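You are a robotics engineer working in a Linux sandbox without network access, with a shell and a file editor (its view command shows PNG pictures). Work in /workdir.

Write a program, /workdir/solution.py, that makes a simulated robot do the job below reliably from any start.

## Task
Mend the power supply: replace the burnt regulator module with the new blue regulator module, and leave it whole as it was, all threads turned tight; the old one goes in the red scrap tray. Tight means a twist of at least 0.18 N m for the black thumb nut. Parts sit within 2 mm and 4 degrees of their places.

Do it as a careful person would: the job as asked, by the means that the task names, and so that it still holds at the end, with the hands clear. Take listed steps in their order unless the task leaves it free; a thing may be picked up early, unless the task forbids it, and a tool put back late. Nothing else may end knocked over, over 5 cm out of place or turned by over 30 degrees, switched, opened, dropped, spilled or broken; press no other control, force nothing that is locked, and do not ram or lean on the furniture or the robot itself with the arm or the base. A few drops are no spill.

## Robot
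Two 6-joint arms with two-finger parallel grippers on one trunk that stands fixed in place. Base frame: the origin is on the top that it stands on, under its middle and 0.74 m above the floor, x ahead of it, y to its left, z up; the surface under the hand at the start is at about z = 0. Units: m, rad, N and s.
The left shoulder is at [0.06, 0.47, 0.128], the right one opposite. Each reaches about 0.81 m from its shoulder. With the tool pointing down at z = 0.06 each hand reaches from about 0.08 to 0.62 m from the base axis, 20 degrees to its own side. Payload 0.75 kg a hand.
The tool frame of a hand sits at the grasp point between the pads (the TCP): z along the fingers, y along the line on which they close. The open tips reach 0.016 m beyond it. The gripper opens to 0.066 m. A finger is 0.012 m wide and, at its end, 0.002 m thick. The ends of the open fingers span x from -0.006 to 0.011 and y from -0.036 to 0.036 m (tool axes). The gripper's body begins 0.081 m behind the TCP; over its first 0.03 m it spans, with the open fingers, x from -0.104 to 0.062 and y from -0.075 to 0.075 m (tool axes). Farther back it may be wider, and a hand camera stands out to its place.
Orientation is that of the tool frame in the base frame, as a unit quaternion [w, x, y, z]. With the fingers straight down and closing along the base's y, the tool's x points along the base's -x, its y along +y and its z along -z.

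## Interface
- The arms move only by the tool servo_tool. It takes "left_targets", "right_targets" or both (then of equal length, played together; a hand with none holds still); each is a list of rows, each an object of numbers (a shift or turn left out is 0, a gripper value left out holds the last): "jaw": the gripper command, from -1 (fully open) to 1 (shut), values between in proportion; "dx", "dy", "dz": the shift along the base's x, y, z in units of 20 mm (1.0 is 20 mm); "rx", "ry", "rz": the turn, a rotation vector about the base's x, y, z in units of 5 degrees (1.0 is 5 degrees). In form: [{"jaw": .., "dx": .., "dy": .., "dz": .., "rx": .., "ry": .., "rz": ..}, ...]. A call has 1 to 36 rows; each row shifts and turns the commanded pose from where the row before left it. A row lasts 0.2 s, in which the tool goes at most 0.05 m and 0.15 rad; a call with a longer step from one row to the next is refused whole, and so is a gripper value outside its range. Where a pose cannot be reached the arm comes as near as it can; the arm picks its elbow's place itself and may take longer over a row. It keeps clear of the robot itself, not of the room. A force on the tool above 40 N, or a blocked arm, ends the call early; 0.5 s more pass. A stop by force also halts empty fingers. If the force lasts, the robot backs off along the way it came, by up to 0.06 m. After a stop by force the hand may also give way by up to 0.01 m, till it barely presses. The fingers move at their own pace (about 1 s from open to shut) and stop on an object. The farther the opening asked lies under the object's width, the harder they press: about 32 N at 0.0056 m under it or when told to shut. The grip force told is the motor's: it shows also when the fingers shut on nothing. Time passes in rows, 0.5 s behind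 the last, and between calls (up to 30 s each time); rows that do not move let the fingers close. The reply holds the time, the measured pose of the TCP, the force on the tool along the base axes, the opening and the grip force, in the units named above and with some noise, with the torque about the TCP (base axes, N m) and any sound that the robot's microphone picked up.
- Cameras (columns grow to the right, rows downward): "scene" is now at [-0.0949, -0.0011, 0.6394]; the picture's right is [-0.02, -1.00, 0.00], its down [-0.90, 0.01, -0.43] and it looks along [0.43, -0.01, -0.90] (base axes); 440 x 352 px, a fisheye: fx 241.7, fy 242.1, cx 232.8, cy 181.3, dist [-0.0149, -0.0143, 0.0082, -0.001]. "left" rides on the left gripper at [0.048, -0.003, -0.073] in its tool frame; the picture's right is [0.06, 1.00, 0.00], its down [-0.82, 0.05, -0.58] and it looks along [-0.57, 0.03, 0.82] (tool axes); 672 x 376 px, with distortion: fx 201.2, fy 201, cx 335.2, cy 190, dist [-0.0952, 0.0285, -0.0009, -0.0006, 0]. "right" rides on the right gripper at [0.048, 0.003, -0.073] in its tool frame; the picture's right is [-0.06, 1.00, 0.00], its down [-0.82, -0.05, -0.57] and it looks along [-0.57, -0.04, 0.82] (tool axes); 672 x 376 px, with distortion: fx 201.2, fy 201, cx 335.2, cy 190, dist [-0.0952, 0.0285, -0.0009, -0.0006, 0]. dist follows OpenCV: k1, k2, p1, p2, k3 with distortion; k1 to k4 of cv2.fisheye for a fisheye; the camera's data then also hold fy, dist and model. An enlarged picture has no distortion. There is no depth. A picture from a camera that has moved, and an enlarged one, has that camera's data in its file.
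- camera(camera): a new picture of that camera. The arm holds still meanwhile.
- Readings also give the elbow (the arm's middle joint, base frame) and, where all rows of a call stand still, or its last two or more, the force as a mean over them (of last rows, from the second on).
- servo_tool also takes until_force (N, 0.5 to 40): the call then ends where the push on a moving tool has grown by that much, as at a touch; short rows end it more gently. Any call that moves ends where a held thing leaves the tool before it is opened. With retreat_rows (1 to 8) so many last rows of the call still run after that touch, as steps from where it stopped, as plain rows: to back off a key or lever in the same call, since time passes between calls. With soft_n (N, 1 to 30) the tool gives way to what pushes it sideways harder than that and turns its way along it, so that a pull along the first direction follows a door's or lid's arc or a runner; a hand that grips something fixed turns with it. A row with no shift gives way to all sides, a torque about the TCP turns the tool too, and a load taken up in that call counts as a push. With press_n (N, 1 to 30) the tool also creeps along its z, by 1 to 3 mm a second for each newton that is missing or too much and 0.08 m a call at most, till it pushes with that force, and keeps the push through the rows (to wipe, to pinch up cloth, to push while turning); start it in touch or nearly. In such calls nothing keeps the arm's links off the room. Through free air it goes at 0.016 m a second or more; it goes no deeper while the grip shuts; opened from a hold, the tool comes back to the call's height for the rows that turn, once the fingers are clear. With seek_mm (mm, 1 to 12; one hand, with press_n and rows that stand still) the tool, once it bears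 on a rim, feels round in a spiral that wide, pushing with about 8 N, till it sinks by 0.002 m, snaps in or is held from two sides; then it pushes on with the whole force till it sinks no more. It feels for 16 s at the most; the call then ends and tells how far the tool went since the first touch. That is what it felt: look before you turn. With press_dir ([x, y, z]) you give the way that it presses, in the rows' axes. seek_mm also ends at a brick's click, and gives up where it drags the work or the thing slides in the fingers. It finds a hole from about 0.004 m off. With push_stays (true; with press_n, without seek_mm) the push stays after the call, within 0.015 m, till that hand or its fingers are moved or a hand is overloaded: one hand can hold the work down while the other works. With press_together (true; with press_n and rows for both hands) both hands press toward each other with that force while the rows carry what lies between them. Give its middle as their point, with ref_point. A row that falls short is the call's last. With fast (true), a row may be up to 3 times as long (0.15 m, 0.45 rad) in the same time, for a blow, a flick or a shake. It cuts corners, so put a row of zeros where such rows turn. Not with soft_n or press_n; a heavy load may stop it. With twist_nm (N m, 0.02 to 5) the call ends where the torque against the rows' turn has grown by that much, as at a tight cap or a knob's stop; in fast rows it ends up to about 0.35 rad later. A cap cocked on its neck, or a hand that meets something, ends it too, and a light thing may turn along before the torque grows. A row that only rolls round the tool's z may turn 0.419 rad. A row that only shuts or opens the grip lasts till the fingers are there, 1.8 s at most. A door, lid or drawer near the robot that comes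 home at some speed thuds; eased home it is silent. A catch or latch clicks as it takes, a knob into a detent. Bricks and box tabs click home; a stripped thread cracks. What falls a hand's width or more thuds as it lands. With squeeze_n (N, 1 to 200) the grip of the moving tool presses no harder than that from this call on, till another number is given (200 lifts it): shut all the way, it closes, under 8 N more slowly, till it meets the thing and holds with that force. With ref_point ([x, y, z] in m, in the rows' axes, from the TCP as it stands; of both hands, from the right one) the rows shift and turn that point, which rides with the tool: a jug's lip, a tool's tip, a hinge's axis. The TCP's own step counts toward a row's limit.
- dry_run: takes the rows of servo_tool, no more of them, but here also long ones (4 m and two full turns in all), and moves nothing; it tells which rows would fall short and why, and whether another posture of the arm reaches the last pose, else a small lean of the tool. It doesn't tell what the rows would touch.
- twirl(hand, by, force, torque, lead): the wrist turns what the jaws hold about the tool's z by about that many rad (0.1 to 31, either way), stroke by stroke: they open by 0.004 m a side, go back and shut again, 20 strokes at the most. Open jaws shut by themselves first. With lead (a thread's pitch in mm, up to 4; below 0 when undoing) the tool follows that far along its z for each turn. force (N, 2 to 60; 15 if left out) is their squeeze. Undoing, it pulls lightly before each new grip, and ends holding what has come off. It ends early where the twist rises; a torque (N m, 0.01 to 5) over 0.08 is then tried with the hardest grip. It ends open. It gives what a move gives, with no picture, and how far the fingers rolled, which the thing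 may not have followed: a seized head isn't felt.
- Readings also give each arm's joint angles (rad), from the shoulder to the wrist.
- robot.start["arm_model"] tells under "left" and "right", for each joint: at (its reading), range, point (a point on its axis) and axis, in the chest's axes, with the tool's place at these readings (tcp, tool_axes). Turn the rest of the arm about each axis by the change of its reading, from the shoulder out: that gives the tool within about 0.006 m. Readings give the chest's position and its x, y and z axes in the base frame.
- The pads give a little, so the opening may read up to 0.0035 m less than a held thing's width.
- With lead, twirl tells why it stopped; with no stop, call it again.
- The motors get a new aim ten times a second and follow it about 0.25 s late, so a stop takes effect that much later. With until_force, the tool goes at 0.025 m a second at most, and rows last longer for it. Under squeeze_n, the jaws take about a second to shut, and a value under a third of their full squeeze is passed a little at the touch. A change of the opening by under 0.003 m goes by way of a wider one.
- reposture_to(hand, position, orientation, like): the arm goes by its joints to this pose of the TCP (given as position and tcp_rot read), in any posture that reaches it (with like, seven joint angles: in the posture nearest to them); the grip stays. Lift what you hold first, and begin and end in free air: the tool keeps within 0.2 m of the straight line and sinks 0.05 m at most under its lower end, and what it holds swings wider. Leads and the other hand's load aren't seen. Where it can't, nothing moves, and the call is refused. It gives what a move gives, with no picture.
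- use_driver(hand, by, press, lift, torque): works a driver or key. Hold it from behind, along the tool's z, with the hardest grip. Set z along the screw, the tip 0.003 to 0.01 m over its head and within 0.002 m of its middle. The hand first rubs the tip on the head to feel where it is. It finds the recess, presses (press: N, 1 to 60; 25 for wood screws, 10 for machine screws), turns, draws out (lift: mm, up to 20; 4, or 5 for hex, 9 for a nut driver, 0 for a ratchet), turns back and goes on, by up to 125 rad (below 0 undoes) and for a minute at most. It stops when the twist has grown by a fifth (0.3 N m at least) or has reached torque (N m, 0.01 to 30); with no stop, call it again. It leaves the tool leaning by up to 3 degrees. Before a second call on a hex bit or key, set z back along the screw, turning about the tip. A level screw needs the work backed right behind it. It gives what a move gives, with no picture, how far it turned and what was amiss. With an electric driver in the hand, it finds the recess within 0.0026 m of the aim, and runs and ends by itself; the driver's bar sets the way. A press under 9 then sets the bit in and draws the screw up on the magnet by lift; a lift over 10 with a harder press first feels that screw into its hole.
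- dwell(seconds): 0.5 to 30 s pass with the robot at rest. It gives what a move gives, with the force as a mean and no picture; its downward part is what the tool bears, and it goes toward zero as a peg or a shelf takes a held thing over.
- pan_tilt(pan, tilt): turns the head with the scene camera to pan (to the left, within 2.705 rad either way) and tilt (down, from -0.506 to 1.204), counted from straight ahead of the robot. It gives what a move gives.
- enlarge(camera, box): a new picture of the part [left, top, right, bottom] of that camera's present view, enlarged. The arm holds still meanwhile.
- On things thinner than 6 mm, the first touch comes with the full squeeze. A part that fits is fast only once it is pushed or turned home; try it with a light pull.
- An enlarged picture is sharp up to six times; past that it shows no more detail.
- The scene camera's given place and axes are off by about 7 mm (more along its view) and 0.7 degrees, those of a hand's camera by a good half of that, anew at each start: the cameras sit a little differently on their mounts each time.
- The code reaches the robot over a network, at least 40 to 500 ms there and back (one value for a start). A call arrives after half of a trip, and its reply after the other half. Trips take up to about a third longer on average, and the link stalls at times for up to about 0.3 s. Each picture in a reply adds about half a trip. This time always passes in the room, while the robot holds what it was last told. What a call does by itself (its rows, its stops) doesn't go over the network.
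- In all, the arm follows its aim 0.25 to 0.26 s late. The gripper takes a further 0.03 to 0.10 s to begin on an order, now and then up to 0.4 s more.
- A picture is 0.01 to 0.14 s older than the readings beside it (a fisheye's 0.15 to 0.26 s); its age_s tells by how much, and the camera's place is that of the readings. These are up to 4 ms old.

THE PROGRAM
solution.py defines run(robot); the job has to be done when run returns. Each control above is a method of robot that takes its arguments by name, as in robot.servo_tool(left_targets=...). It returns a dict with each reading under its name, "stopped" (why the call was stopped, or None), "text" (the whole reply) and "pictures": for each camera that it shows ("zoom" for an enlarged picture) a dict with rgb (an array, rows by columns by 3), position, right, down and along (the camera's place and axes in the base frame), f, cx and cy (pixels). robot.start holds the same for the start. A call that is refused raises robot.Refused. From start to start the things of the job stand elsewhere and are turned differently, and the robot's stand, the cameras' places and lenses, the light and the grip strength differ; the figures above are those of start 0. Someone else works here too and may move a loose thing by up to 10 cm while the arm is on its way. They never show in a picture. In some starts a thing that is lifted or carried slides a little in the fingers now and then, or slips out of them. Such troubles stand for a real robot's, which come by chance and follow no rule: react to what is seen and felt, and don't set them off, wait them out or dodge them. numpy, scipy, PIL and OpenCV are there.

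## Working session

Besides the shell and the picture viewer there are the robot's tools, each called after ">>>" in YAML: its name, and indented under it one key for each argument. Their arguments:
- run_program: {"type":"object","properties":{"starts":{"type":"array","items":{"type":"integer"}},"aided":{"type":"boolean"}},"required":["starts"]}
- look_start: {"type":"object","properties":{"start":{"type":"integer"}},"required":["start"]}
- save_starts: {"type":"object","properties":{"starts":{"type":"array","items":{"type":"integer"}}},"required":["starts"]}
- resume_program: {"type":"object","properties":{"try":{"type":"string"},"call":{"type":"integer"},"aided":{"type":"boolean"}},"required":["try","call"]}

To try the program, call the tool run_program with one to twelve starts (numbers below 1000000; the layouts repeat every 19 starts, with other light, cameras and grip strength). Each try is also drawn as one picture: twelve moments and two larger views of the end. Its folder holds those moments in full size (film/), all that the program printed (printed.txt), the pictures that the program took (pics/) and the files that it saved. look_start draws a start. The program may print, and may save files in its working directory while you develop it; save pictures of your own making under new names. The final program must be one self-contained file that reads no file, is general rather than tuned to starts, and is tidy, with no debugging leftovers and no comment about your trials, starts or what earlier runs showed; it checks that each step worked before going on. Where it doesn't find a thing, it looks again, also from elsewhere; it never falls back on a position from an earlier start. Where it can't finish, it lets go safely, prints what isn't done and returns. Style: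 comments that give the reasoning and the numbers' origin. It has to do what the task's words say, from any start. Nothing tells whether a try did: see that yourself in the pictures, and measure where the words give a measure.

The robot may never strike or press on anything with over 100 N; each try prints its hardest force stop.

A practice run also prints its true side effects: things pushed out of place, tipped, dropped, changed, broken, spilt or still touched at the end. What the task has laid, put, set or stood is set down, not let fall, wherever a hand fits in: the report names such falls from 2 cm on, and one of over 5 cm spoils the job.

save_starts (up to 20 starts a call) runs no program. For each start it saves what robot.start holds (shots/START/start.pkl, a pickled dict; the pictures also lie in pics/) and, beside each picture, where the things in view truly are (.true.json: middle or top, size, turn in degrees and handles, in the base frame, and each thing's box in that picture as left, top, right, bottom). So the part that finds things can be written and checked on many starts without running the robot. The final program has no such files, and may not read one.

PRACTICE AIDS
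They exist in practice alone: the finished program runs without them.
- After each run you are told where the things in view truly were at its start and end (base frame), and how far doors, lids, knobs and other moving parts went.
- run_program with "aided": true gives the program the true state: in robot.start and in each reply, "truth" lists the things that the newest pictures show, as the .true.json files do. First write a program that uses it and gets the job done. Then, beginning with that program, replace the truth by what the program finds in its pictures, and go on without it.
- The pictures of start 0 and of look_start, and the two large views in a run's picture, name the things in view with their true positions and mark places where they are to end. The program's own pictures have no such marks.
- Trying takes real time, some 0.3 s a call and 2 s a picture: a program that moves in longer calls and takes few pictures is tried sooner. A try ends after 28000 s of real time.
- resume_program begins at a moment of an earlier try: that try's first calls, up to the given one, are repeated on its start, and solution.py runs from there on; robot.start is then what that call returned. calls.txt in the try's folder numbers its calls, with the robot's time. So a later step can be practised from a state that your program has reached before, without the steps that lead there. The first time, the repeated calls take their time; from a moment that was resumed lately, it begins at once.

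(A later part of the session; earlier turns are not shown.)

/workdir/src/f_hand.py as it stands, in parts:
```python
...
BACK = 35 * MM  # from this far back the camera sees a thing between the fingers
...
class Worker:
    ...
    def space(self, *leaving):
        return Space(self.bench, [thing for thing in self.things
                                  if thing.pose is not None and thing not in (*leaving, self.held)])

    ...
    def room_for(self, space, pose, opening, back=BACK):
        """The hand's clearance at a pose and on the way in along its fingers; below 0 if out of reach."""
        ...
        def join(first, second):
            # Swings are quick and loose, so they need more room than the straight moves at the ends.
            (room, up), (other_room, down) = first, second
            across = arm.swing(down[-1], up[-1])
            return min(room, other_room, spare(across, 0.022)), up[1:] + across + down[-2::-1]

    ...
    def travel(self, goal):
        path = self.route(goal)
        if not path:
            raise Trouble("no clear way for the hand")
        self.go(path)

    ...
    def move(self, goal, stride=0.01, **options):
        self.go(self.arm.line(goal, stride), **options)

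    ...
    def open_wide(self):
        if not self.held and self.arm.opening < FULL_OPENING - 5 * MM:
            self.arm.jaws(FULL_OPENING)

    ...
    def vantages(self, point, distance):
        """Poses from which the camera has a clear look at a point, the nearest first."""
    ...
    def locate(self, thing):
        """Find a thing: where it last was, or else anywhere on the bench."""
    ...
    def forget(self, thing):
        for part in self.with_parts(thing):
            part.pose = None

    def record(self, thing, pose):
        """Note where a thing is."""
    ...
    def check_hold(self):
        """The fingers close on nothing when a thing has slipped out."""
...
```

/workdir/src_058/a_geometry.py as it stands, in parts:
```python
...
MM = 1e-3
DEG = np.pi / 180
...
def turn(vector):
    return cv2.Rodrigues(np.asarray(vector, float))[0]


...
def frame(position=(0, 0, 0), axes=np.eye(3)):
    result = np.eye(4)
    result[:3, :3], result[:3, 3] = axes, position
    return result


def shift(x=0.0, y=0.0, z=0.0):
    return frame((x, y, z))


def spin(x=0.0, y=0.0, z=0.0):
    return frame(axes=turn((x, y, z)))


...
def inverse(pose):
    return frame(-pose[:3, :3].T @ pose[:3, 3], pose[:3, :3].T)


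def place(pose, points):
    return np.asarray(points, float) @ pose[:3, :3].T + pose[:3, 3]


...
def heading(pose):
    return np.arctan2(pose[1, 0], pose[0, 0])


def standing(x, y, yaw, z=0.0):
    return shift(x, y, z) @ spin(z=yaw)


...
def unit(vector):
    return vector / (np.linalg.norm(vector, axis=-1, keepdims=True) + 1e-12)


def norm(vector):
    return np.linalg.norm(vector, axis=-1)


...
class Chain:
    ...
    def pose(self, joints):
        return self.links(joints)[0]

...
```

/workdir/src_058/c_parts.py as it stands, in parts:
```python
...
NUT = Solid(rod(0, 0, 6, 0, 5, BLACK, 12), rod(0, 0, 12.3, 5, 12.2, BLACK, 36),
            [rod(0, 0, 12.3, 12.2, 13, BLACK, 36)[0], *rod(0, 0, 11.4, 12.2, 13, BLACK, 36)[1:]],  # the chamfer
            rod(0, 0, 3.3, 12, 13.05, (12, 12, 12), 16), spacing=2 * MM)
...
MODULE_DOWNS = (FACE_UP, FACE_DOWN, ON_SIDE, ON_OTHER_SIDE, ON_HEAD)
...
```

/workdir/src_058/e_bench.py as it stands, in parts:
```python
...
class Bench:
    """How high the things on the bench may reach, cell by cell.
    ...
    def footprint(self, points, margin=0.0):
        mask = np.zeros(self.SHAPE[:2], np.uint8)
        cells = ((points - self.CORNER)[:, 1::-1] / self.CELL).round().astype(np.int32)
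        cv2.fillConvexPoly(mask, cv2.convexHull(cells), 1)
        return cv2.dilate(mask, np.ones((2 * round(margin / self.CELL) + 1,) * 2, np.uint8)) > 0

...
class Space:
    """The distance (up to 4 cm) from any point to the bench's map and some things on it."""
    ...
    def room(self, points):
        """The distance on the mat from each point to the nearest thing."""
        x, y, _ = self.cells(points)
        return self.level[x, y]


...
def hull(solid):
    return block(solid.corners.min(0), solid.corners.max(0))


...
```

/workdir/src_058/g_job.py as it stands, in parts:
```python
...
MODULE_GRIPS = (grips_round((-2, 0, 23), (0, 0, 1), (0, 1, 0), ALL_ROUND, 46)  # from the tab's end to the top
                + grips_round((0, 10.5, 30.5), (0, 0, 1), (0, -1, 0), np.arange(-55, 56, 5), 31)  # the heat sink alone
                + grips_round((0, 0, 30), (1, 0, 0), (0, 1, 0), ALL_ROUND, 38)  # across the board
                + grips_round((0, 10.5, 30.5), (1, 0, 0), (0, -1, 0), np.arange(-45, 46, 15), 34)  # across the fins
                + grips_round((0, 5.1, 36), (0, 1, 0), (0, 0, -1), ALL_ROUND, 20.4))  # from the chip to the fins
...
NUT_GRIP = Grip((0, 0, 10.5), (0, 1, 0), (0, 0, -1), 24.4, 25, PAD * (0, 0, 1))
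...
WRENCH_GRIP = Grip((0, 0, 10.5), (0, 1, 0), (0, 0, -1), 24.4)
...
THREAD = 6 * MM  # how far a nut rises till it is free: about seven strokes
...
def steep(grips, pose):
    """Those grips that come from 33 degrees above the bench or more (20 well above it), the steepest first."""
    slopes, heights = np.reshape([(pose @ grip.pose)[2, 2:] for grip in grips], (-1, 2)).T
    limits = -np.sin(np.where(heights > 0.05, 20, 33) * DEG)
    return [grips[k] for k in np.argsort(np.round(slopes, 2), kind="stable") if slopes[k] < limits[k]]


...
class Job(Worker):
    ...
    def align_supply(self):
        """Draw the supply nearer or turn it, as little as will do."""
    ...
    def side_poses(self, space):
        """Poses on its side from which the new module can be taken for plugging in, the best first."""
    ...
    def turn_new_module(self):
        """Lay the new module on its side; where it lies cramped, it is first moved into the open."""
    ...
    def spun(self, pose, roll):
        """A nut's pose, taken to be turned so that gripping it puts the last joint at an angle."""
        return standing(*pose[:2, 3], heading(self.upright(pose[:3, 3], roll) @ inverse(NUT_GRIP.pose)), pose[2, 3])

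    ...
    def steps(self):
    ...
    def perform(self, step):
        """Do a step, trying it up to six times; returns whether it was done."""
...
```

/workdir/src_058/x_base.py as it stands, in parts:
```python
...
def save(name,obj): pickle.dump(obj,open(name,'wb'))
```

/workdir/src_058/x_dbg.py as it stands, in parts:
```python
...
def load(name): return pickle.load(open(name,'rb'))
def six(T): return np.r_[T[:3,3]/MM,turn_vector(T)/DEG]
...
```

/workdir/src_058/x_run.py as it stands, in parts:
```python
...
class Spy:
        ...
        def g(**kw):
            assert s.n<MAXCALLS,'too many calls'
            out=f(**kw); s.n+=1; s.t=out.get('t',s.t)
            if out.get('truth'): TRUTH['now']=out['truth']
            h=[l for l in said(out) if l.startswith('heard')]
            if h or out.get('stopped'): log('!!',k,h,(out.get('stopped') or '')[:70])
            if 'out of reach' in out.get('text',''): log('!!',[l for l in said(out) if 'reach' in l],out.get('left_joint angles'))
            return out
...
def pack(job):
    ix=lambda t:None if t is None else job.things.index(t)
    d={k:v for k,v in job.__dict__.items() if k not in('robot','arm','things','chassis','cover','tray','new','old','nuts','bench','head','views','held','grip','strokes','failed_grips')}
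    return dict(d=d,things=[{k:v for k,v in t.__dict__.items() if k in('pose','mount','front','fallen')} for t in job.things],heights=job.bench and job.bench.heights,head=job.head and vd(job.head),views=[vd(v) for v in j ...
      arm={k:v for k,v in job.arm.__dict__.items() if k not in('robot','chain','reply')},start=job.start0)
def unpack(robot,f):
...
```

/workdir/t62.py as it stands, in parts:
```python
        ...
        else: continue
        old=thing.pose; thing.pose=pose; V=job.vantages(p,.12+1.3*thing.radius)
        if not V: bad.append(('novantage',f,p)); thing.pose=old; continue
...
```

```bash
cd /workdir; ls -d runs/*/state01.pkl | sed 's/runs.//; s/.state01.pkl//' | tr '\n' ' '; sed -n '/^class Thing/,$p' src/c_parts.py; grep -n "^[A-Z_]* *=\|^[A-Z_, ]* =" src/c_parts.py | cut -c1-150
```

```text
024_start8 026_start0 028_start0 029_start0 039_start1 039_start2 040_start1 040_start2 041_start1 041_start3 044_start3 044_start4 049_start0 049_start3 049_start4 049_start5 049_start6 049_start7 050_start10 050_start11 050_start12 050_start5 050_start6 050_start7 050_start8 050_start9 053_start10 053_start12 053_start13 053_start14 053_start15 053_start16 053_start17 053_start18 054_start1 054_start12 054_start14 054_start16 054_start2 054_start3 054_start4 054_start8 055_start20 055_start21 055_start22 055_start23 055_start31 055_start33 055_start34 055_start35 057_start21 057_start22 057_start23 057_start35 057_start44 057_start45 057_start46 057_start47 058_start57 058_start60 058_start67 058_start71 058_start72 058_start73 class Thing:
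    """A part of the job, the ways it can lie, and where it was last known to be."""

    def __init__(self, name, solid, downs=(UPRIGHT,), symmetry=1, after_a_fall=()):
        self.name, self.solid, self.symmetry = name, solid, symmetry
        self.rests = [self.resting(down) for down in (*downs, *after_a_fall)]
        self.usual_rests = self.rests[:len(downs)]
        self.radius = norm(solid.corners - solid.middle).max()
        self.doubt = 0.02 + 0.4 * self.radius  # how far it may lie from the middle of its patch on the map
        self.pose, self.fallen = None, False
        self.front = np.zeros(3)  # its x axis when last seen, to tell alike ends apart
        self.mount = None  # its pose on the chassis, while it is part of the supply

    def resting(self, down):
        """The thing's pose when it lies over the origin with a direction of its own pointing down."""
        pose = frame(axes=Rotation.align_vectors([UPRIGHT], [down])[0].as_matrix())
        x, y, _ = place(pose, self.solid.middle)
        return shift(-x, -y, -place(pose, self.solid.corners)[:, 2].min()) @ pose

    def nearest_rest(self, pose, eye):
        """The pose of rest on the mat that looks the most like a pose to an eye."""
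        rest = max(self.rests, key=lambda rest: rest[2, :3] @ pose[2, :3])
        sight = place(pose, self.solid.middle) - eye
        x, y, _ = eye + sight * (place(rest, self.solid.middle)[2] - eye[2]) / sight[2]
        return standing(x, y, heading(pose @ inverse(rest))) @ rest

    def lies(self, down):
        """Whether it lies with a direction of its own pointing down."""
        return self.pose[2, :3] @ unit(np.array(down)) < -np.cos(20 * DEG)

    def likeness(self, view, pose, others):
        """How well its drawing agrees with a picture, from 1 down."""
        pixels = view.project(place(pose, self.solid.corners))
        pixels = np.dstack(np.meshgrid(*np.linspace(pixels.min(0), pixels.max(0), 36).T)).reshape(-1, 2)
        pixels = pixels[view.shows(pixels)]
        seen = view.beside_mat()[tuple(pixels.astype(int).T[::-1])] * STRESS
        drawn = (tint(draw_on(view.eye, view.rays(pixels), [(self.solid, pose), *others])[1]) - tint(TABLE)) * STRESS
        return 2 * np.nansum(seen * drawn) / (np.nansum(seen ** 2 + drawn ** 2) + 1e-9)

    def matches(self, view, image, start, half, yaws, detail, count):
        """Scored poses within half (m) of a pose, by matching drawings with a bird's-eye view."""
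        cell, border, found = self.radius / detail, round(1.2 * detail), []
        size = 2 * border + 1
        centre = place(start, self.solid.middle)
        centre[2] = 0.8 * place(start, self.solid.corners)[:, 2].max()
        flat = view.flatten(frame(centre), (half + border * cell,) * 2, cell, image)
        spread = cv2.boxFilter((flat * flat).sum(2), -1, (size, size), normalize=False)[border:-border, border:-border]
        grid = np.moveaxis(np.indices((size, size))[::-1] - border, 0, 2).reshape(-1, 2) * cell
        rays = unit(np.insert(grid, 2, 0, 1) + centre - view.eye)
        for yaw in yaws * DEG:
            pose = frame(centre) @ spin(z=yaw) @ frame(-centre) @ start
            drawing = tint(self.solid.cast(pose, view.eye, rays)[1]) - tint(TABLE)
            drawing = cv2.GaussianBlur(drawing.reshape(size, size, 3) * STRESS, (0, 0), 0.6)
            # Like a correlation, but a match in contrast counts too.
            scores = 2 * cv2.matchTemplate(flat, drawing, cv2.TM_CCORR) / (spread + (drawing ** 2).sum())
            for _ in range(count):
                _, score, _, at = cv2.minMaxLoc(scores)
                found.append((score, shift(*(np.array(at) - len(scores) // 2) * cell) @ pose))
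                cv2.circle(scores, at, detail, -1, -1)
        return found

    def ranked(self, view, image, centre, half, rests, stride, count=1):
        """Scored poses, the best first, that show within half (m) of where a point does."""
        yaws, found = np.arange(0, 359 / self.symmetry, stride), []
        for rest in rests:
            drop = view.eye[2] - place(rest, self.solid.middle)[2]
            x, y, _ = view.eye + (centre - view.eye) * drop / (view.eye[2] - centre[2])
            found += self.matches(view, image, shift(x, y) @ rest, half, yaws, 14, count)
        return sorted(found, key=lambda match: -match[0])

    def guesses(self, view, centre, half, count):
        """The likeliest places near a point, with the thing in any of its usual rests."""
        best = []
        for score, pose in self.ranked(view, silhouettes(view), centre, half, self.usual_rests, 12, count):
            middle = place(pose, self.solid.middle)
            if len(best) < count and all(norm(middle - place(other, self.solid.middle)) > self.radius for _, other in best):
                best.append((score, pose))
        return best

    def close_guesses(self, view, image, centre):
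        """The likeliest poses near a point, two for each rest, good to about a millimetre."""
        for rest in self.usual_rests:
            found = [pose for _, pose in self.ranked(view, image, centre, self.doubt, [rest], 12)]
            for pose in found[:1] + [pose for pose in found if norm(gap(found[0], pose)[3:]) > 1][:1]:
                yield max(self.matches(view, image, pose, 6 * MM, np.arange(-8, 9, 2), 40, 1), key=lambda match: match[0])[1]

    def tumbles(self, view, image, centre):
        """The likeliest poses near a point for a thing that may lean any way, drawn onto its outline."""
        leans = self.rests + [self.resting(down) for down in ANY_DOWN]
        found = self.ranked(view, image, centre, self.doubt, [shift(z=level) @ lean for level in FALL_LEVELS for lean in leans], 20)
        return [Fit([view], pose, self.solid.edges, np.array([0.15, 0.1, 0.06]) * self.radius).pose for _, pose in found[:20]]


def silhouettes(view, leaving=()):
    """How a picture differs from the bare mat, with some (solid, pose) pairs wiped out."""
    image = np.nan_to_num(view.beside_mat()) * STRESS
    for solid, pose in leaving:
        cv2.fillConvexPoly(image, cv2.convexHull(view.project(place(pose, solid.corners)).astype(np.int32)), (0, 0, 0))
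    return image


def slot_runs(view):
    """Runs of like dark slots side by side in a picture, as the pixels of each slot's two ends."""
    grey = cv2.GaussianBlur(np.where(finger_mask(view), 0, tone(view.rgb).mean(2)).astype(np.float32), (0, 0), 0.5)
    dents = cv2.morphologyEx(grey, cv2.MORPH_BLACKHAT, cv2.getStructuringElement(cv2.MORPH_ELLIPSE, (15, 15)))
    labels, slots = ndimage.label(dents > 0.14)[0], []
    for rows, columns in ndimage.value_indices(labels, ignore_value=0).values():
        if 15 < len(rows) < 1000:
            spreads, axes = np.linalg.eigh(np.cov(columns, rows))
            if spreads[1] > 4 * spreads[0]:
                slots.append([(columns.mean(), rows.mean()), axes[:, 1] * np.sqrt(3 * spreads[1])])
    middles, halves = np.reshape(slots, (-1, 2, 2)).transpose(1, 0, 2)
    alike = np.minimum(norm(halves[:, None] - halves), norm(halves[:, None] + halves)) < 0.3 * norm(halves)
    count, runs = connected_components(alike & (norm(middles[:, None] - middles) < 1.4 * norm(halves)), False)
    for run in (np.flatnonzero(runs == k) for k in range(count)):
        if 7 <= len(run) <= 13:
            across = halves[run] * np.sign(halves[run] @ halves[run[0]])[:, None]
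            order = np.argsort(middles[run] @ (across.mean(0)[::-1] * (-1, 1)))
            yield np.stack([middles[run] - across, middles[run] + across], 1)[order]


def cover_guesses(view, near):
    """Poses for the cover, however it lies; its pictures on the leaflet would come out deep under the bench."""
    poses = [pose for ends in slot_runs(view) for vents in (TOP_VENTS, SIDE_VENTS) for pose in vents.poses(view, ends)]
    return [pose for pose in poses if norm(place(pose, COVER.middle) - near) < 0.15 and place(pose, COVER.corners)[:, 2].min() > -0.03]


def find_cover(view, guess, others):
    """The cover's pose by the vents on its top or, if that is turned away, on its side."""
    if TOP_VENTS.facing(view, guess) > 0.45:
        return TOP_VENTS.find(view, guess, others)
    turned = spin(z=np.pi * (SIDE_VENTS.facing(view, guess) < 0))
    fit = SIDE_VENTS.facing(view, guess @ turned) > 0.45 and SIDE_VENTS.find(view, guess @ turned, others)
    if not fit:
        return None

    def edges(view, pose):
        return np.vstack([SIDE_VENTS.edges(view, pose, others), COVER.edges(view, pose, others)])

    # One row of vents tells neither how the cover leans nor on which hand its top lies; its outline does.
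    starts = [fit.pose @ SIDE_VENTS.face @ spin(z=flip) @ spin(x=lean) @ inverse(SIDE_VENTS.face)
              for flip in (0, np.pi) for lean in (0, -0.15, 0.15)]
    fit = max((Fit([view], start, edges, np.array([3, 1.5, 0.8, 0.5]) * MM) for start in starts),
              key=lambda fit: 3 * fit.matched - 2 * fit.expected)
    fit.pose = fit.pose @ turned
    return fit
5:BLACK, WHITE, STEEL, BRASS = (43, 42, 42), (175, 178, 178), (143, 147, 149), (190, 150, 65)
6:BEIGE, RED, GREEN, BLUE = (195, 195, 180), (150, 55, 55), (50, 105, 75), (25, 70, 130)
64:COVER_TOP = 73 * MM
65:STUDS = (shift(58 * MM), shift(-58 * MM))
67:STUD_TIPS = [ring(np.array([0, 0, 83.5 * MM]), radius * MM, step) for radius, step in ((2.05, LIGHTER), (1.9, DARKER), (1.95, ANY))]
68:SEAT = shift(27 * MM, 0, 18 * MM)  # a module's frame when it is plugged in
69:CHASSIS = Solid(
77:COVER = Solid(box(-78, 78, -53, 53, 8.5, 73, BEIGE), box(-22, 22, -7, 7, 73, 97, BLACK))
78:TOP_VENTS = Grille(shift(z=COVER_TOP), (-32, 32), 10)
79:SIDE_VENTS = Grille(shift(0, 53 * MM, 41.5 * MM) @ spin(x=-np.pi / 2), (0,), 15)
80:NUT = Solid(rod(0, 0, 6, 0, 5, BLACK, 12), rod(0, 0, 12.3, 5, 12.2, BLACK, 36),
83:TRAY_FLOOR = 4 * MM
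84:TRAY = Solid(box(-47, 47, -39, 39, 0, 4, (130, 50, 50)), box(-50, -47, -42, 42, 0, 28, RED),
97:NEW_MODULE = module_solid(GREEN, (200, 160, 55), BLUE)
98:OLD_MODULE = module_solid((58, 54, 42), BLACK, BLACK)
99:SMALL = (NUT, NEW_MODULE, OLD_MODULE)
101:FACE_UP, FACE_DOWN, ON_SIDE, ON_OTHER_SIDE, ON_HEAD = (0, 1, 0), (0, -1, 0), (14.5, 2.1, 0), (-14.5, 2.1, 0), (0, 0, 1)
102:MODULE_DOWNS = (FACE_UP, FACE_DOWN, ON_SIDE, ON_OTHER_SIDE, ON_HEAD)
103:UPRIGHT = (0, 0, -1)
105:ANY_DOWN = [(np.sqrt(1 - z * z) * np.cos(2.4 * k), np.sqrt(1 - z * z) * np.sin(2.4 * k), z)
107:FALL_LEVELS = (0, 0.02, 0.045, 0.07)
108:STRESS = np.float32([1, 1, 2])  # greenness varies about half as much as the other tints do
```

```bash
cd /workdir && cat > sim.py <<'E'
"""Kinematic dry run of the planning on saved maps: python3 sim.py first_seed last_seed [v]"""
import glob,sys,time,traceback,types,os
os.environ['OMP_NUM_THREADS']=os.environ['OPENBLAS_NUM_THREADS']='1'
for f in sorted(glob.glob('/workdir/src/[a-w]_*.py'))+['/workdir/src/x_dbg.py','/workdir/src/x_run.py']: exec(compile(open(f).read(),f,'exec'))
cv2.setNumThreads(1)
VERB=False; EV=[]
def log(*a):
    if VERB: sys.stdout.write(' '.join(map(str,a))+'\n')
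    if a[0]=='TROUBLE': EV.append(str(a[1]))
_print=print
def print(*a,**k):
    if VERB: _print(*a,**k)
check=sketch=dump=lambda *a,**k:None
class Fake:
    start={}; n=0
    class Refused(Exception): pass
class SimArm(Arm):
    def play(s,rows,**o): return None
    def follow(s,path,free=True,**o):
        J=s.job; J.count+=1; assert J.count<1500
        if J.held and J.held.mount is None and len(path)>12 and J.slips and J.rng.random()<J.pslip:
            J.slips-=1; s.reading=path[int(J.rng.uniform(.1,.6)*len(path))]-s.zero; J.drop(J.held); s.opening=0; return 'slip'
        s.command=s.reading=path[-1]-s.zero
    def trim(s,*a): pass
    def anchor(s): s.anchored=True
    def relax(s): return []
    def jaws(s,opening,**o): s.opening=opening or s.job.want; return s.opening
    def roll_to(s,angle,stride=0,**o):
        s.reading=np.r_[s.reading[:5],angle*s.roll_sign]; return o.get('twist_nm') and 'twist'
class Sim(Job):
    def truth(s,t):
        if t is s.held and (t.mount is None or t is s.supply): return s.arm.pose@s.in_hand
        return s.T[s.chassis]@t.mount if t.mount is not None else s.T[t]
    def look_at(s,t,pose,margin=0):
        s.check_hold()
        if s.held: s.held.pose=s.arm.pose@s.in_hand
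        return types.SimpleNamespace(tool=s.arm.pose)
    def measure(s,t,view,guess,leeway=None,axes=None,within=.01):
        T=s.truth(t)
        if t in s.nuts and t is not s.held: T=standing(*T[:2,3],heading(guess),T[2,3])
        if norm(place(T,t.solid.middle)-place(guess,t.solid.middle))<within: return types.SimpleNamespace(pose=T,share=.9,score=1.8,matched=100)
    def recognise(s,t,view,guess): return s.measure(t,view,guess,within=.035)
    def survey(s):
        s.travel(s.middle); s.open_wide(); h=s.fixtures.copy(); s.bench.heights=h
        for t in s.things:
            if t.pose is None and t.mount is None and t in s.T:
                C=place(s.T[t],t.solid.corners); h[:]=np.maximum(h,s.bench.footprint(C,.006)*(C[:,2].max()+.01))
        s.views=[1]
    def candidates(s,t): yield s.truth(t)
    def lower(s,goal,force=4):
        s.arm.move(goal); s.arm.snapped=True; return -.001
    def comes_off(s,force): s.arm.move(shift(z=.013)@s.arm.pose); return True
    def regrip_nut(s,nut,roll,grip=NUT_GRIP):
        s.held=None; s.arm.jaws(grip.opening-3*MM); s.arm.roll_to(roll); nut.pose=s.spun(nut.pose,roll); return THREAD*(roll>0)
    def tighten(s,nut):
        s.held=None; s.arm.jaws(WRENCH_GRIP.opening); s.arm.roll_to(.5); s.move(shift(z=BACK)@s.arm.pose); return True
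    def scrapped(s):
        s.locate(s.tray); return s.old in s.T and norm(place(inverse(s.T[s.tray])@s.T[s.old],s.old.solid.middle)[:2])<.035
    def sight_stud(s,hole): return hole
    def grasp(s,t,grip): s.want=grip.width-MM; super().grasp(t,grip)
    def let_go(s,pose):
        t=s.held; r=s.rng
        if t.mount is None: s.T[t]=frame(pose[:3,3]+np.r_[r.normal(0,1.2*MM,2),0],turn((0,0,r.normal(0,2*DEG)))@pose[:3,:3])
        elif t is s.supply: s.T[s.chassis]=pose@shift(*r.normal(0,MM,2))@spin(z=r.normal(0,DEG))
        super().let_go(pose)
    def obstacles(s,t):
        b=Bench.__new__(Bench); b.heights=s.fixtures
        return Space(b,[types.SimpleNamespace(solid=o.solid,pose=s.truth(o)) for o in s.things if o is not t and o is not s.held and (o.mount is not None or o in s.T)])
    def fits(s,t,T,sp,m):
        P=place(T,hull(t.solid)); return sp.room(P).min()>m and P[:,1].max()<.53 and norm(P[:,:2]-s.shoulder[:2]).min()>.09
    def drop(s,t):
        r=s.rng; T=s.arm.pose@s.in_hand; c=place(T,t.solid.middle); sp=s.obstacles(t)
        for k in range(3000):
            xy=c[:2]+r.normal(0,.012+k*1e-4,2)
            X=standing(*xy,heading(T)+r.normal(0,.25+k*1e-3))@t.rests[0] if t is s.cover else standing(*xy,r.uniform(-3,3))@t.rests[r.integers(min(4,len(t.rests)))]
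            if s.fits(t,X,sp,0.001): break
        s.T[t]=X; EV.append('SLIP %s %s'%(t.name,np.round(X[:2,3],2)))
    def reach_for(s,t,grip,landmark=None):
        r=s.rng
        if t.mount is None and s.moves and r.random()<s.pmove:
            sp=s.obstacles(t)
            for k in range(60):
                a=r.uniform(0,7); X=shift(*r.uniform(.05,.1)*np.array([np.cos(a),np.sin(a)]))@s.T[t]; X=frame(X[:3,3],turn((0,0,r.normal(0,.3)))@X[:3,:3])
                if s.fits(t,X,sp,.012) and .2<norm(X[:2,3]-s.shoulder[:2])<.56: s.T[t]=X; s.moves-=1; EV.append('MOVE %s %s'%(t.name,np.round(X[:2,3],2))); break
        super().reach_for(t,grip,landmark)
STATES=[f for f in sorted(glob.glob('/workdir/runs/0[5-9]*/state01.pkl')+glob.glob('/workdir/runs/049*/state01.pkl')) if '/runs/0' in f and int(f.split('/')[3][:3])<=58]
BY={}
for f in STATES: BY.setdefault(int(f.split('start')[1].split('/')[0])%19,[]).append(f)
def make(seed):
    rng=np.random.default_rng(seed); F=BY[sorted(BY)[seed%len(BY)]]; f=F[rng.integers(len(F))]
    j=unpack(Fake(),f); j.__class__=Sim; j.arm.__class__=SimArm; j.arm.job=j; j.rng=rng; j.count=0; j.views=[1]; j.arm.load=0
    if j.fixtures is None: j.fixtures=j.bench.heights.copy()
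    j.T={t:t.pose@np.eye(4) for t in (j.chassis,j.tray,j.new)}; j.slips=rng.choice([0,1,1,2]); j.moves=rng.choice([0,1,1,2]); j.pslip=.12; j.pmove=.3; j.file=f.split('/')[3]
    return j
def sim(seed,stop=None):
    j=make(seed); EV.clear(); t0=time.process_time()
    for k,(name,step) in list(enumerate(j.steps()))[1:]:
        if k==stop: return j
        log('=====',k,name)
        try: ok=j.perform(step)
        except Exception as e: ok=False; EV.append('CRASH '+traceback.format_exc()[-400:])
        if not ok: break
        if k in(3,4): j.T[j.chassis]=shift(*(np.array([-3,5])+j.rng.normal(0,3,2))*MM)@j.T[j.chassis]@spin(z=j.rng.normal(0,2*DEG)); j.record(j.cover,j.T[j.chassis])
    ev=[e+('' if n==1 else ' x%d'%n) for e,n in ((e,len(list(g))) for e,g in itertools.groupby(EV)) if 'slipped out' not in e and 'not where it was' not in e]
    _print(seed,j.file,'OK' if ok else 'FAIL step %d'%k,round(time.process_time()-t0),'s;','; '.join(ev),flush=True); return j
if __name__=='__main__':
    VERB=len(sys.argv)>3
    for seed in range(int(sys.argv[1]),int(sys.argv[2])): sim(seed)
E
time python3 sim.py 0 3
```

```text
0 058_start57 OK 18 s; MOVE the new module [0.09 0.15]; SLIP a thumb nut [0.37 0.12]
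1 054_start1 FAIL step 2 341 s; MOVE the new module [0.26 0.05]; there is no room to turn the new module x5
2 057_start21 OK 28 s; SLIP the new module [0.1  0.19]
real	6m33.300s
user	6m26.066s
sys	0m1.629s
```

```bash
cd /workdir && (nohup python3 sim.py 3 80 > /tmp/sim_a.txt 2>&1 &) ; cat > t63.py <<'E'
import sys; sys.argv=sys.argv[:1]
exec(open('sim.py').read().replace("__name__=='__main__'","0"))
def mapimg(job,extra=(),scale=4):
    h=np.clip(job.bench.heights/.12,0,1); im=np.dstack([(255*(1-h)).astype(np.uint8)]*3); im=cv2.resize(im,None,fx=scale,fy=scale,interpolation=0)
    px=lambda P:(((P-Bench.CORNER)[:,1::-1]/Bench.CELL+.5)*scale).astype(np.int32)
    for t in job.things:
        if t.pose is not None:
            for b,tp,_ in t.solid.parts: cv2.polylines(im,[cv2.convexHull(px(place(t.pose,np.vstack([b,tp]))))],True,(255,0,0))
    for P,c in extra:
        for u in px(P): cv2.circle(im,tuple(map(int,u)),1,c,-1)
    return im[::-1,::-1].copy()
class Stop(Exception): pass
def until_trouble(seed,text):
    j=make(seed)
    class T2(Trouble):
        pass
    def l(*a):
        if a[0]=='TROUBLE' and text in str(a[1]): raise Stop()
    globals()['log']=l
    try:
        for k,(name,step) in list(enumerate(j.steps()))[1:]:
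            j.perform(step)
            if k in(3,4): j.T[j.chassis]=shift(*(np.array([-3,5])+j.rng.normal(0,3,2))*MM)@j.T[j.chassis]@spin(z=j.rng.normal(0,2*DEG)); j.record(j.cover,j.T[j.chassis])
    except Stop: pass
    globals()['log']=lambda *a:None
    return j
E
cat > t64.py <<'E'
exec(open('t63.py').read())
j=make(1); j.perform(j.align_supply); _print(j.new.pose[:3,3],len(j.berths))
j.moves=0
import pickle
j=make(1); j.align_supply()
try: j.turn_new_module()
except Trouble as e: _print(e)
j.locate(j.new); _print(six(j.new.pose))
sp=j.space(j.new)
G=steep(MODULE_GRIPS,j.new.pose); _print([(MODULE_GRIPS.index(g),round(j.room_for(sp,j.new.pose@g.pose,g.opening)/MM)) for g in G if j.room_for(sp,j.new.pose@g.pose,g.opening)>0])
_print(len(list(j.side_poses(sp))))
Image.fromarray(mapimg(j)).save('v/m.png')
E
time python3 t64.py
```

```text
[0.2  0.02 0.02] 429
the new module is not where it was
[ 263.83   47.65   15.24  -19.76  116.94 -116.86]
[(50, 4), (189, 4), (52, 4), (53, 4)]
114
real	0m34.350s
user	0m22.987s
sys	0m0.391s
```

View /workdir/v/m.png

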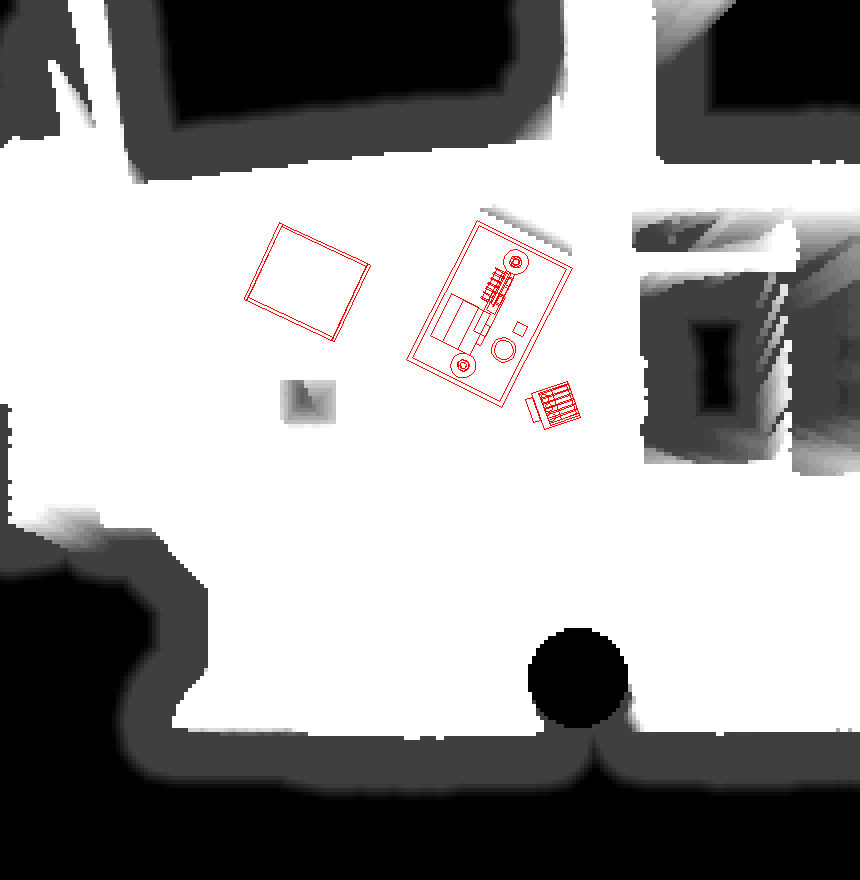

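```bash
cd /workdir && (nohup python3 sim.py 80 160 > /tmp/sim_b.txt 2>&1 &); sleep 570; cat /tmp/sim_a.txt /tmp/sim_b.txt | cut -c1-230
```

```text
3 058_start60 OK 18 s; 
4 055_start23 OK 14 s; MOVE the cover [0.3  0.41]; MOVE a thumb nut [0.15 0.05]
5 050_start5 OK 22 s; SLIP the cover [0.36 0.4 ]
6 050_start6 OK 23 s; SLIP a thumb nut [0.29 0.2 ]; MOVE a thumb nut [0.37 0.15]
7 057_start45 OK 16 s; MOVE the cover [0.43 0.37]; SLIP a thumb nut [0.3  0.19]
8 057_start46 OK 27 s; SLIP the cover [ 0.16 -0.  ]
9 050_start9 FAIL step 2 32 s; SLIP the new module [0.41 0.44]; the new module cannot be found x5
10 058_start67 OK 56 s; MOVE the new module [0.49 0.29]; SLIP a thumb nut [0.07 0.16]
11 050_start11 OK 42 s; 
12 054_start12 OK 52 s; MOVE the new module [0.12 0.26]; SLIP the new module [0.13 0.18]; MOVE the new module [0.17 0.12]
13 053_start13 OK 20 s; SLIP the burnt module [0.37 0.11]; MOVE the cover [0.32 0.44]; MOVE the cover [0.25 0.41]
14 053_start14 OK 27 s; 
80 057_start23 OK 15 s; 
81 049_start5 OK 21 s; SLIP a thumb nut [0.45 0.24]
82 057_start44 OK 33 s; MOVE the new module [0.2  0.17]; SLIP the burnt module [0.33 0.08]; SLIP the cover [0.16 0.23]
83 057_start45 OK 15 s; MOVE the new module [0.38 0.09]; SLIP a thumb nut [0.13 0.16]
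84 054_start8 OK 25 s; 
85 057_start47 OK 31 s; MOVE the new module [0.45 0.41]; MOVE the new module [0.51 0.43]
86 058_start67 OK 49 s; 
87 050_start11 OK 43 s; SLIP a thumb nut [0.31 0.11]; MOVE a thumb nut [0.48 0.39]
88 054_start12 OK 34 s; MOVE the new module [0.09 0.15]
89 053_start13 OK 19 s; MOVE the cover [0.33 0.4 ]
90 055_start33 OK 29 s; 
91 058_start72 OK 24 s; SLIP the burnt module [0.36 0.14]; MOVE a thumb nut [0.16 0.07]
92 055_start35 OK 26 s; MOVE the new module [0.34 0.13]; MOVE the new module [0.35 0.06]; SLIP a thumb nut [0.26 0.22]
93 053_start17 OK 18 s; MOVE the cover [0.43 0.05]
94 053_start18 OK 25 s; 
95 049_start0 OK 15 s; 
96 055_start20 OK 34 s; SLIP the burnt module [0.38 0.16]
97 054_start2 OK 18 s; SLIP a thumb nut [0.28 0.08]
98 054_start3 OK 24 s; MOVE the new module [0.44 0.09]; SLIP the cover [0.38 0.09]
99 057_start23 OK 14 s; MOVE the new module [0.08 0.24]
```

```bash
cd /workdir; pgrep -fa sim.py; cat /tmp/sim_a.txt /tmp/sim_b.txt | wc -l; cat /tmp/sim_a.txt /tmp/sim_b.txt | grep -a "FAIL\|room\|way\|reach\|cannot\|CRASH" | cut -c1-260
```

```text
46
9 050_start9 FAIL step 2 32 s; SLIP the new module [0.41 0.44]; the new module cannot be found x5
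15 058_start72 FAIL step 2 301 s; SLIP the new module [0.36 0.05]; there is no room to turn the new module x5
100 050_start5 FAIL step 7 75 s; SLIP the new module [0.48 0.34]; SLIP the new module [0.45 0.31]; there is no room to turn the new module x4
```

```bash
cd /workdir && cat > t64.py <<'E'
exec(open('t63.py').read())
ims=[]
for seed,text in eval(os.environ['C']):
    j=until_trouble(seed,text); t=getattr(j,os.environ.get('T','new')); T=j.truth(t); _print(seed,six(T),[d for d in MODULE_DOWNS if T[2,:3]@unit(np.array(d))<-.9])
    _print(' vantages',len(j.vantages(place(T,t.solid.middle),.12+1.3*t.radius)))
    t.pose=T; j.bench.forget(t); sp=j.space(t)
    G=steep(MODULE_GRIPS,T); _print([(MODULE_GRIPS.index(g),round(j.room_for(sp,T@g.pose,g.opening)/MM)) for g in G if j.room_for(sp,T@g.pose,g.opening)>0])
    _print(' side poses',len(list(j.side_poses(sp))))
    ims.append(mapimg(j,scale=3))
Image.fromarray(np.hstack(ims)).save('v/m.png')
E
time C="[(9,'cannot be found'),(15,'no room'),(100,'no room')]" python3 t64.py
```

```text
9 [284.41 502.93  18.92  79.48  66.79 -88.24] [(14.5, 2.1, 0)]
 vantages 0
[(276, 14), (278, 13), (280, 12), (282, 12), (283, 12), (284, 12), (285, 12), (286, 12), (287, 12), (140, 14), (141, 14), (288, 10), (289, 12), (138, 14), (139, 5), (136, 14), (291, 12)]
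 side poses 50
15 [358.66  53.04  18.92  66.21  74.77 -76.24] [(14.5, 2.1, 0)]
 vantages 5
[(23, 4)]
 side poses 84
100 [448.52 308.1    5.1   23.55 114.49 114.49] [(0, -1, 0)]
 vantages 3
[(0, 3), (116, 13), (117, 13), (118, 8), (119, 14), (120, 4), (121, 8), (94, 2), (95, 2), (114, 13), (115, 13), (92, 2), (93, 2), (112, 12), (113, 12), (234, 2), (242, 4), (110, 9), (111, 8), (90, 2), (232, 2), (108, 8), (230, 1), (231, 1), (240, 4), (241, 6), (228, 1), (229, 1), (226, 1), (238, 8), (224, 1)]
 side poses 8
real	3m26.033s
user	2m15.842s
sys	0m0.791s
```

View /workdir/v/m.png

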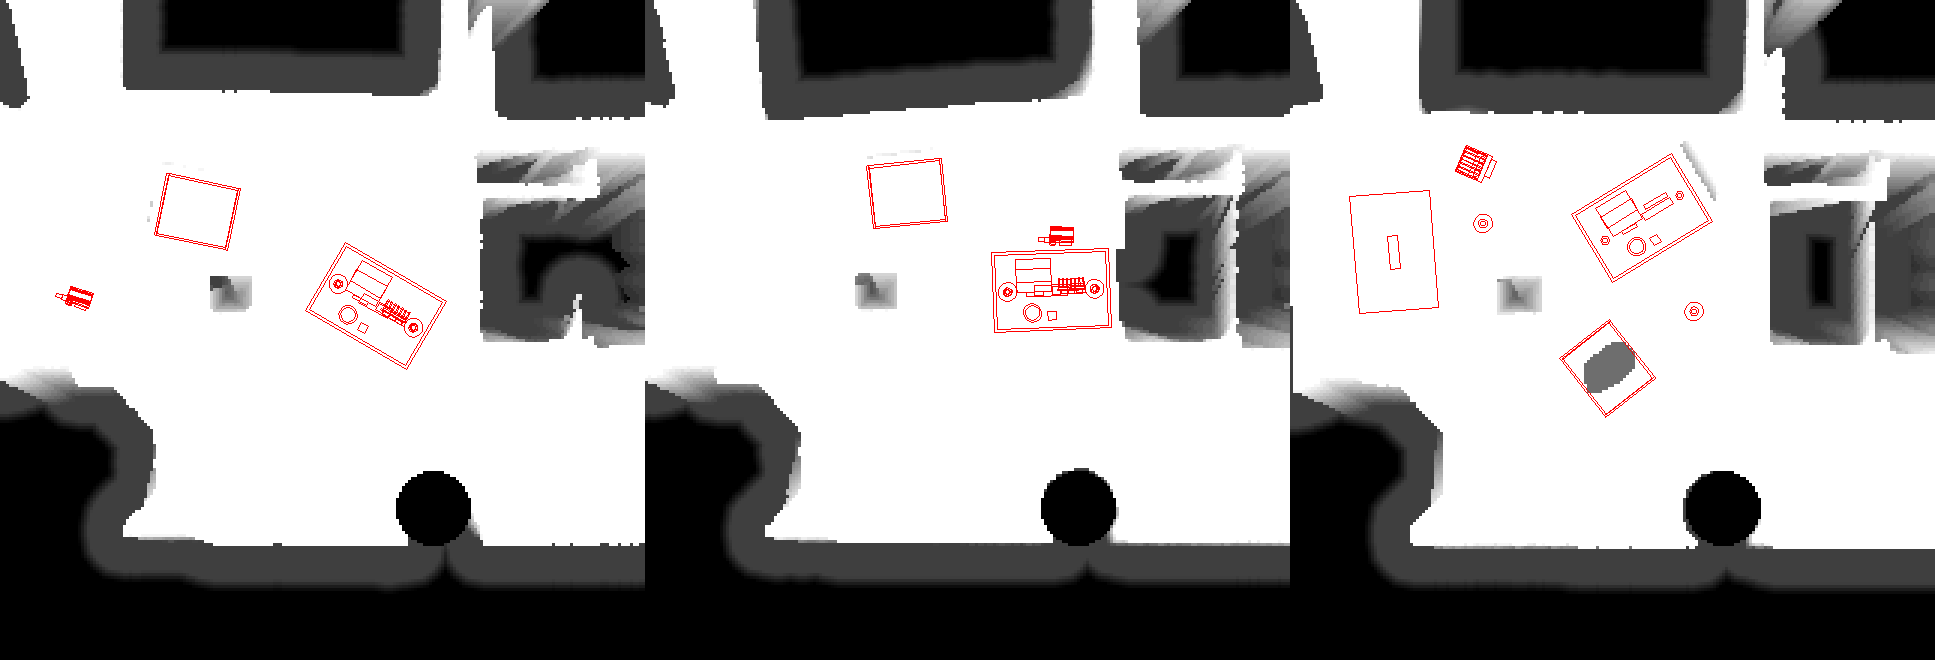

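```bash
cd /workdir && sleep 420; cat /tmp/sim_a.txt /tmp/sim_b.txt | wc -l; cat /tmp/sim_a.txt /tmp/sim_b.txt | grep -a "FAIL\|room\|way\|reach\|cannot\|CRASH" | cut -c1-260
```

```text
78
9 050_start9 FAIL step 2 32 s; SLIP the new module [0.41 0.44]; the new module cannot be found x5
15 058_start72 FAIL step 2 301 s; SLIP the new module [0.36 0.05]; there is no room to turn the new module x5
24 049_start5 FAIL step 2 317 s; SLIP the new module [0.25 0.25]; there is no room to turn the new module x5
100 050_start5 FAIL step 7 75 s; SLIP the new module [0.48 0.34]; SLIP the new module [0.45 0.31]; there is no room to turn the new module x4
106 050_start11 OK 155 s; SLIP the new module [0.15 0.17]; MOVE the new module [0.09 0.15]; MOVE the new module [0.1  0.08]; there is no room to turn the new module
113 053_start18 FAIL step 9 33 s; SLIP a thumb nut [0.21 0.05]; there is no room to turn a thumb nut x6
120 049_start6 FAIL step 9 31 s; SLIP a thumb nut [ 0.19 -0.01]; SLIP a thumb nut [0.17 0.08]; there is no room to turn a thumb nut x6
```

```bash
cd /workdir && pkill -f "sim.py 3 80"; cat > t65.py <<'E'
exec(open('t63.py').read())
import pickle
ims=[]
for seed,text in eval(os.environ['C']):
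    j=until_trouble(seed,text)
    for t in [j.new]+j.nuts:
        if t.mount is None and t.fallen:
            T=j.truth(t); _print(seed,t.name,six(T)); sp=j.space(t)
            if t is j.new:
                G=steep(MODULE_GRIPS,T); _print([(MODULE_GRIPS.index(g),round(j.room_for(sp,T@g.pose,g.opening)/MM)) for g in G if j.room_for(sp,T@g.pose,g.opening)>0])
            else:
                _print([round(j.room_for(sp,j.spun(T,r)@NUT_GRIP.pose,NUT_GRIP.opening)/MM) for r in np.arange(-3,3.1,.4)], sp.room(place(T,hull(NUT))).min())
    ims.append(mapimg(j,scale=3))
Image.fromarray(np.hstack(ims)).save('v/m.png')
E
time C="[(24,'no room'),(113,'no room'),(120,'no room')]" python3 t65.py
```

```text
24 the new module [248.12 247.62  18.92 -28.96 -85.64 -16.39]
[(70, 4), (71, 4), (68, 4), (69, 4), (73, 4), (324, 14), (322, 13), (323, 10), (326, 12), (66, 4), (67, 4), (328, 8), (64, 4), (65, 4), (330, 4), (62, 4), (63, 4), (60, 4), (61, 4), (58, 4), (56, 6)]
113 a thumb nut [211.88  49.41   0.     0.     0.   -73.14]
[0, 0, 0, 0, 0, 0, 0, 0, 0, 0, 0, 0, 0, 0, 0, 0] 0.0
120 a thumb nut [185.12 -12.78   0.     0.     0.   106.18]
[0, 0, 0, 0, 0, 0, 0, 0, 0, 0, 0, 0, 0, 0, 0, 0] 0.0
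120 a thumb nut [168.95  83.92   0.     0.     0.    72.31]
[0, 0, 0, 0, 9, 8, 0, 0, 0, 0, 0, 0, 9, 8, 0, 0] 0.028
real	2m3.792s
user	2m0.843s
sys	0m0.943s
```

View /workdir/v/m.png

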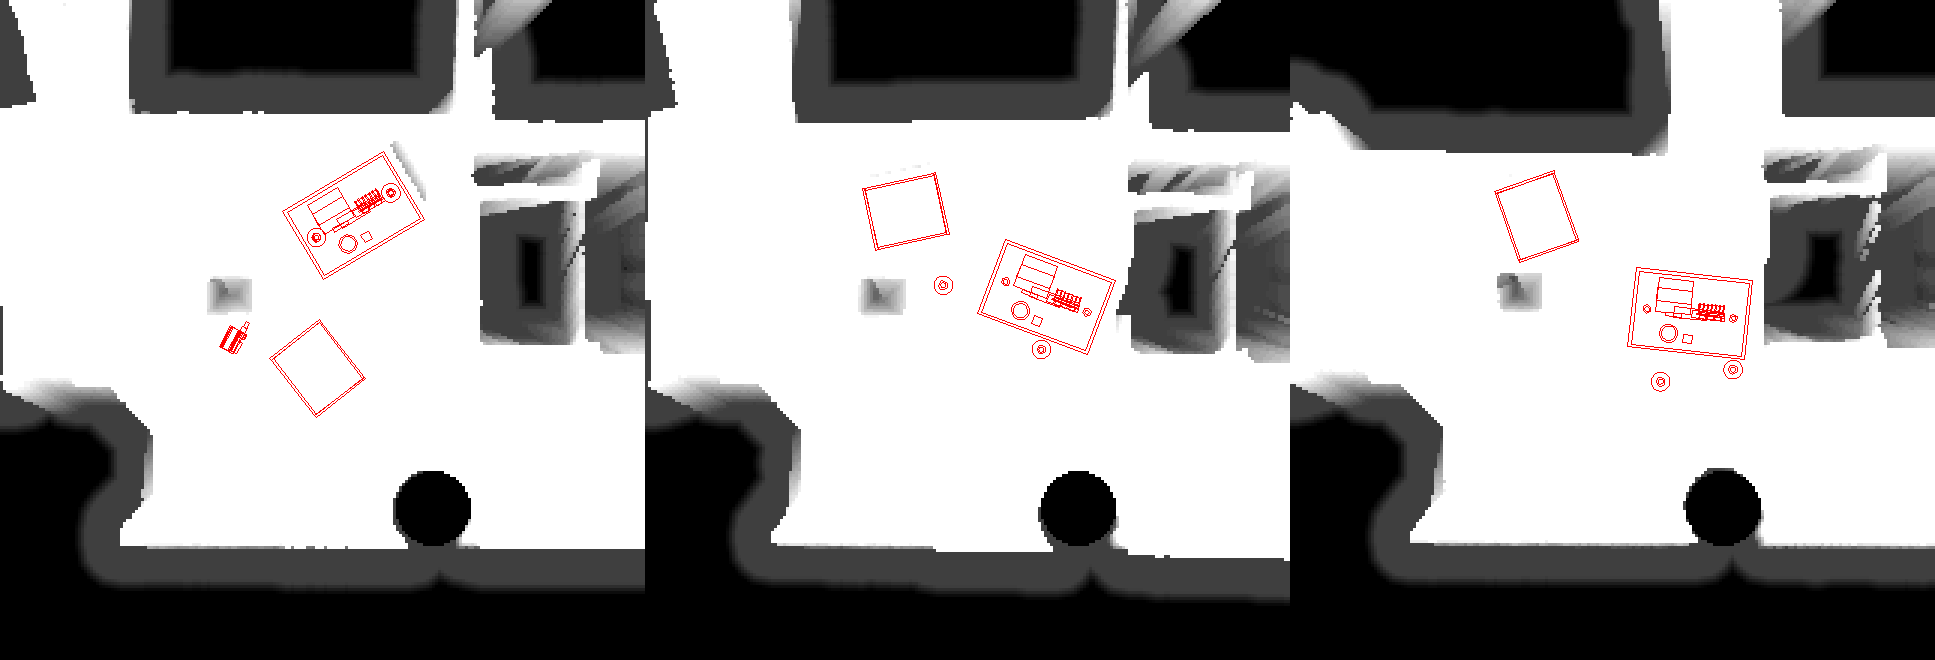

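```bash
cd /workdir && cat /tmp/sim_b.txt | grep -a "FAIL\|room\|way\|reach\|cannot\|CRASH" | cut -c1-260 | tail -n +5; wc -l /tmp/sim_b.txt; cat >> t63.py <<'E'
def keep(j,name):
    global ROBOT
    ROBOT=j.robot; T={j.things.index(t):p for t,p in j.T.items()}; a=j.arm.__dict__.pop('job'); x={k:j.__dict__.pop(k) for k in ('T','rng')}; j.start0=j.robot.start; j.views=[]
    save('data/case_%s.pkl'%name,dict(pack(j),T=T)); ROBOT=None; j.__dict__.update(x); j.arm.job=a
def case(name):
    f='data/case_%s.pkl'%name; j=unpack(Fake(),f); j.__class__=Sim; j.arm.__class__=SimArm; j.arm.job=j; j.rng=np.random.default_rng(0); j.count=0; j.views=[1]; j.slips=j.moves=0
    j.T={j.things[k]:p for k,p in load(f)['T'].items()}; return j
E
cat > t66.py <<'E'
exec(open('t63.py').read())
for seed,text in eval(os.environ['C']): keep(until_trouble(seed,text),seed); _print(seed,flush=True)
E
time C="[(1,'no room'),(9,'cannot be'),(15,'no room'),(100,'no room'),(24,'no room'),(113,'no room'),(120,'no room')]" python3 t66.py
```

```text
134 055_start20 FAIL step 9 34 s; SLIP a thumb nut [ 0.4  -0.02]; SLIP a thumb nut [0.28 0.15]; no clear way for the hand x5; MOVE a thumb nut [ 0.32 -0.02]; no clear way for the hand
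56 /tmp/sim_b.txt
1
9
15
100
24
113
120
real	5m35.275s
user	5m29.364s
sys	0m1.816s
```

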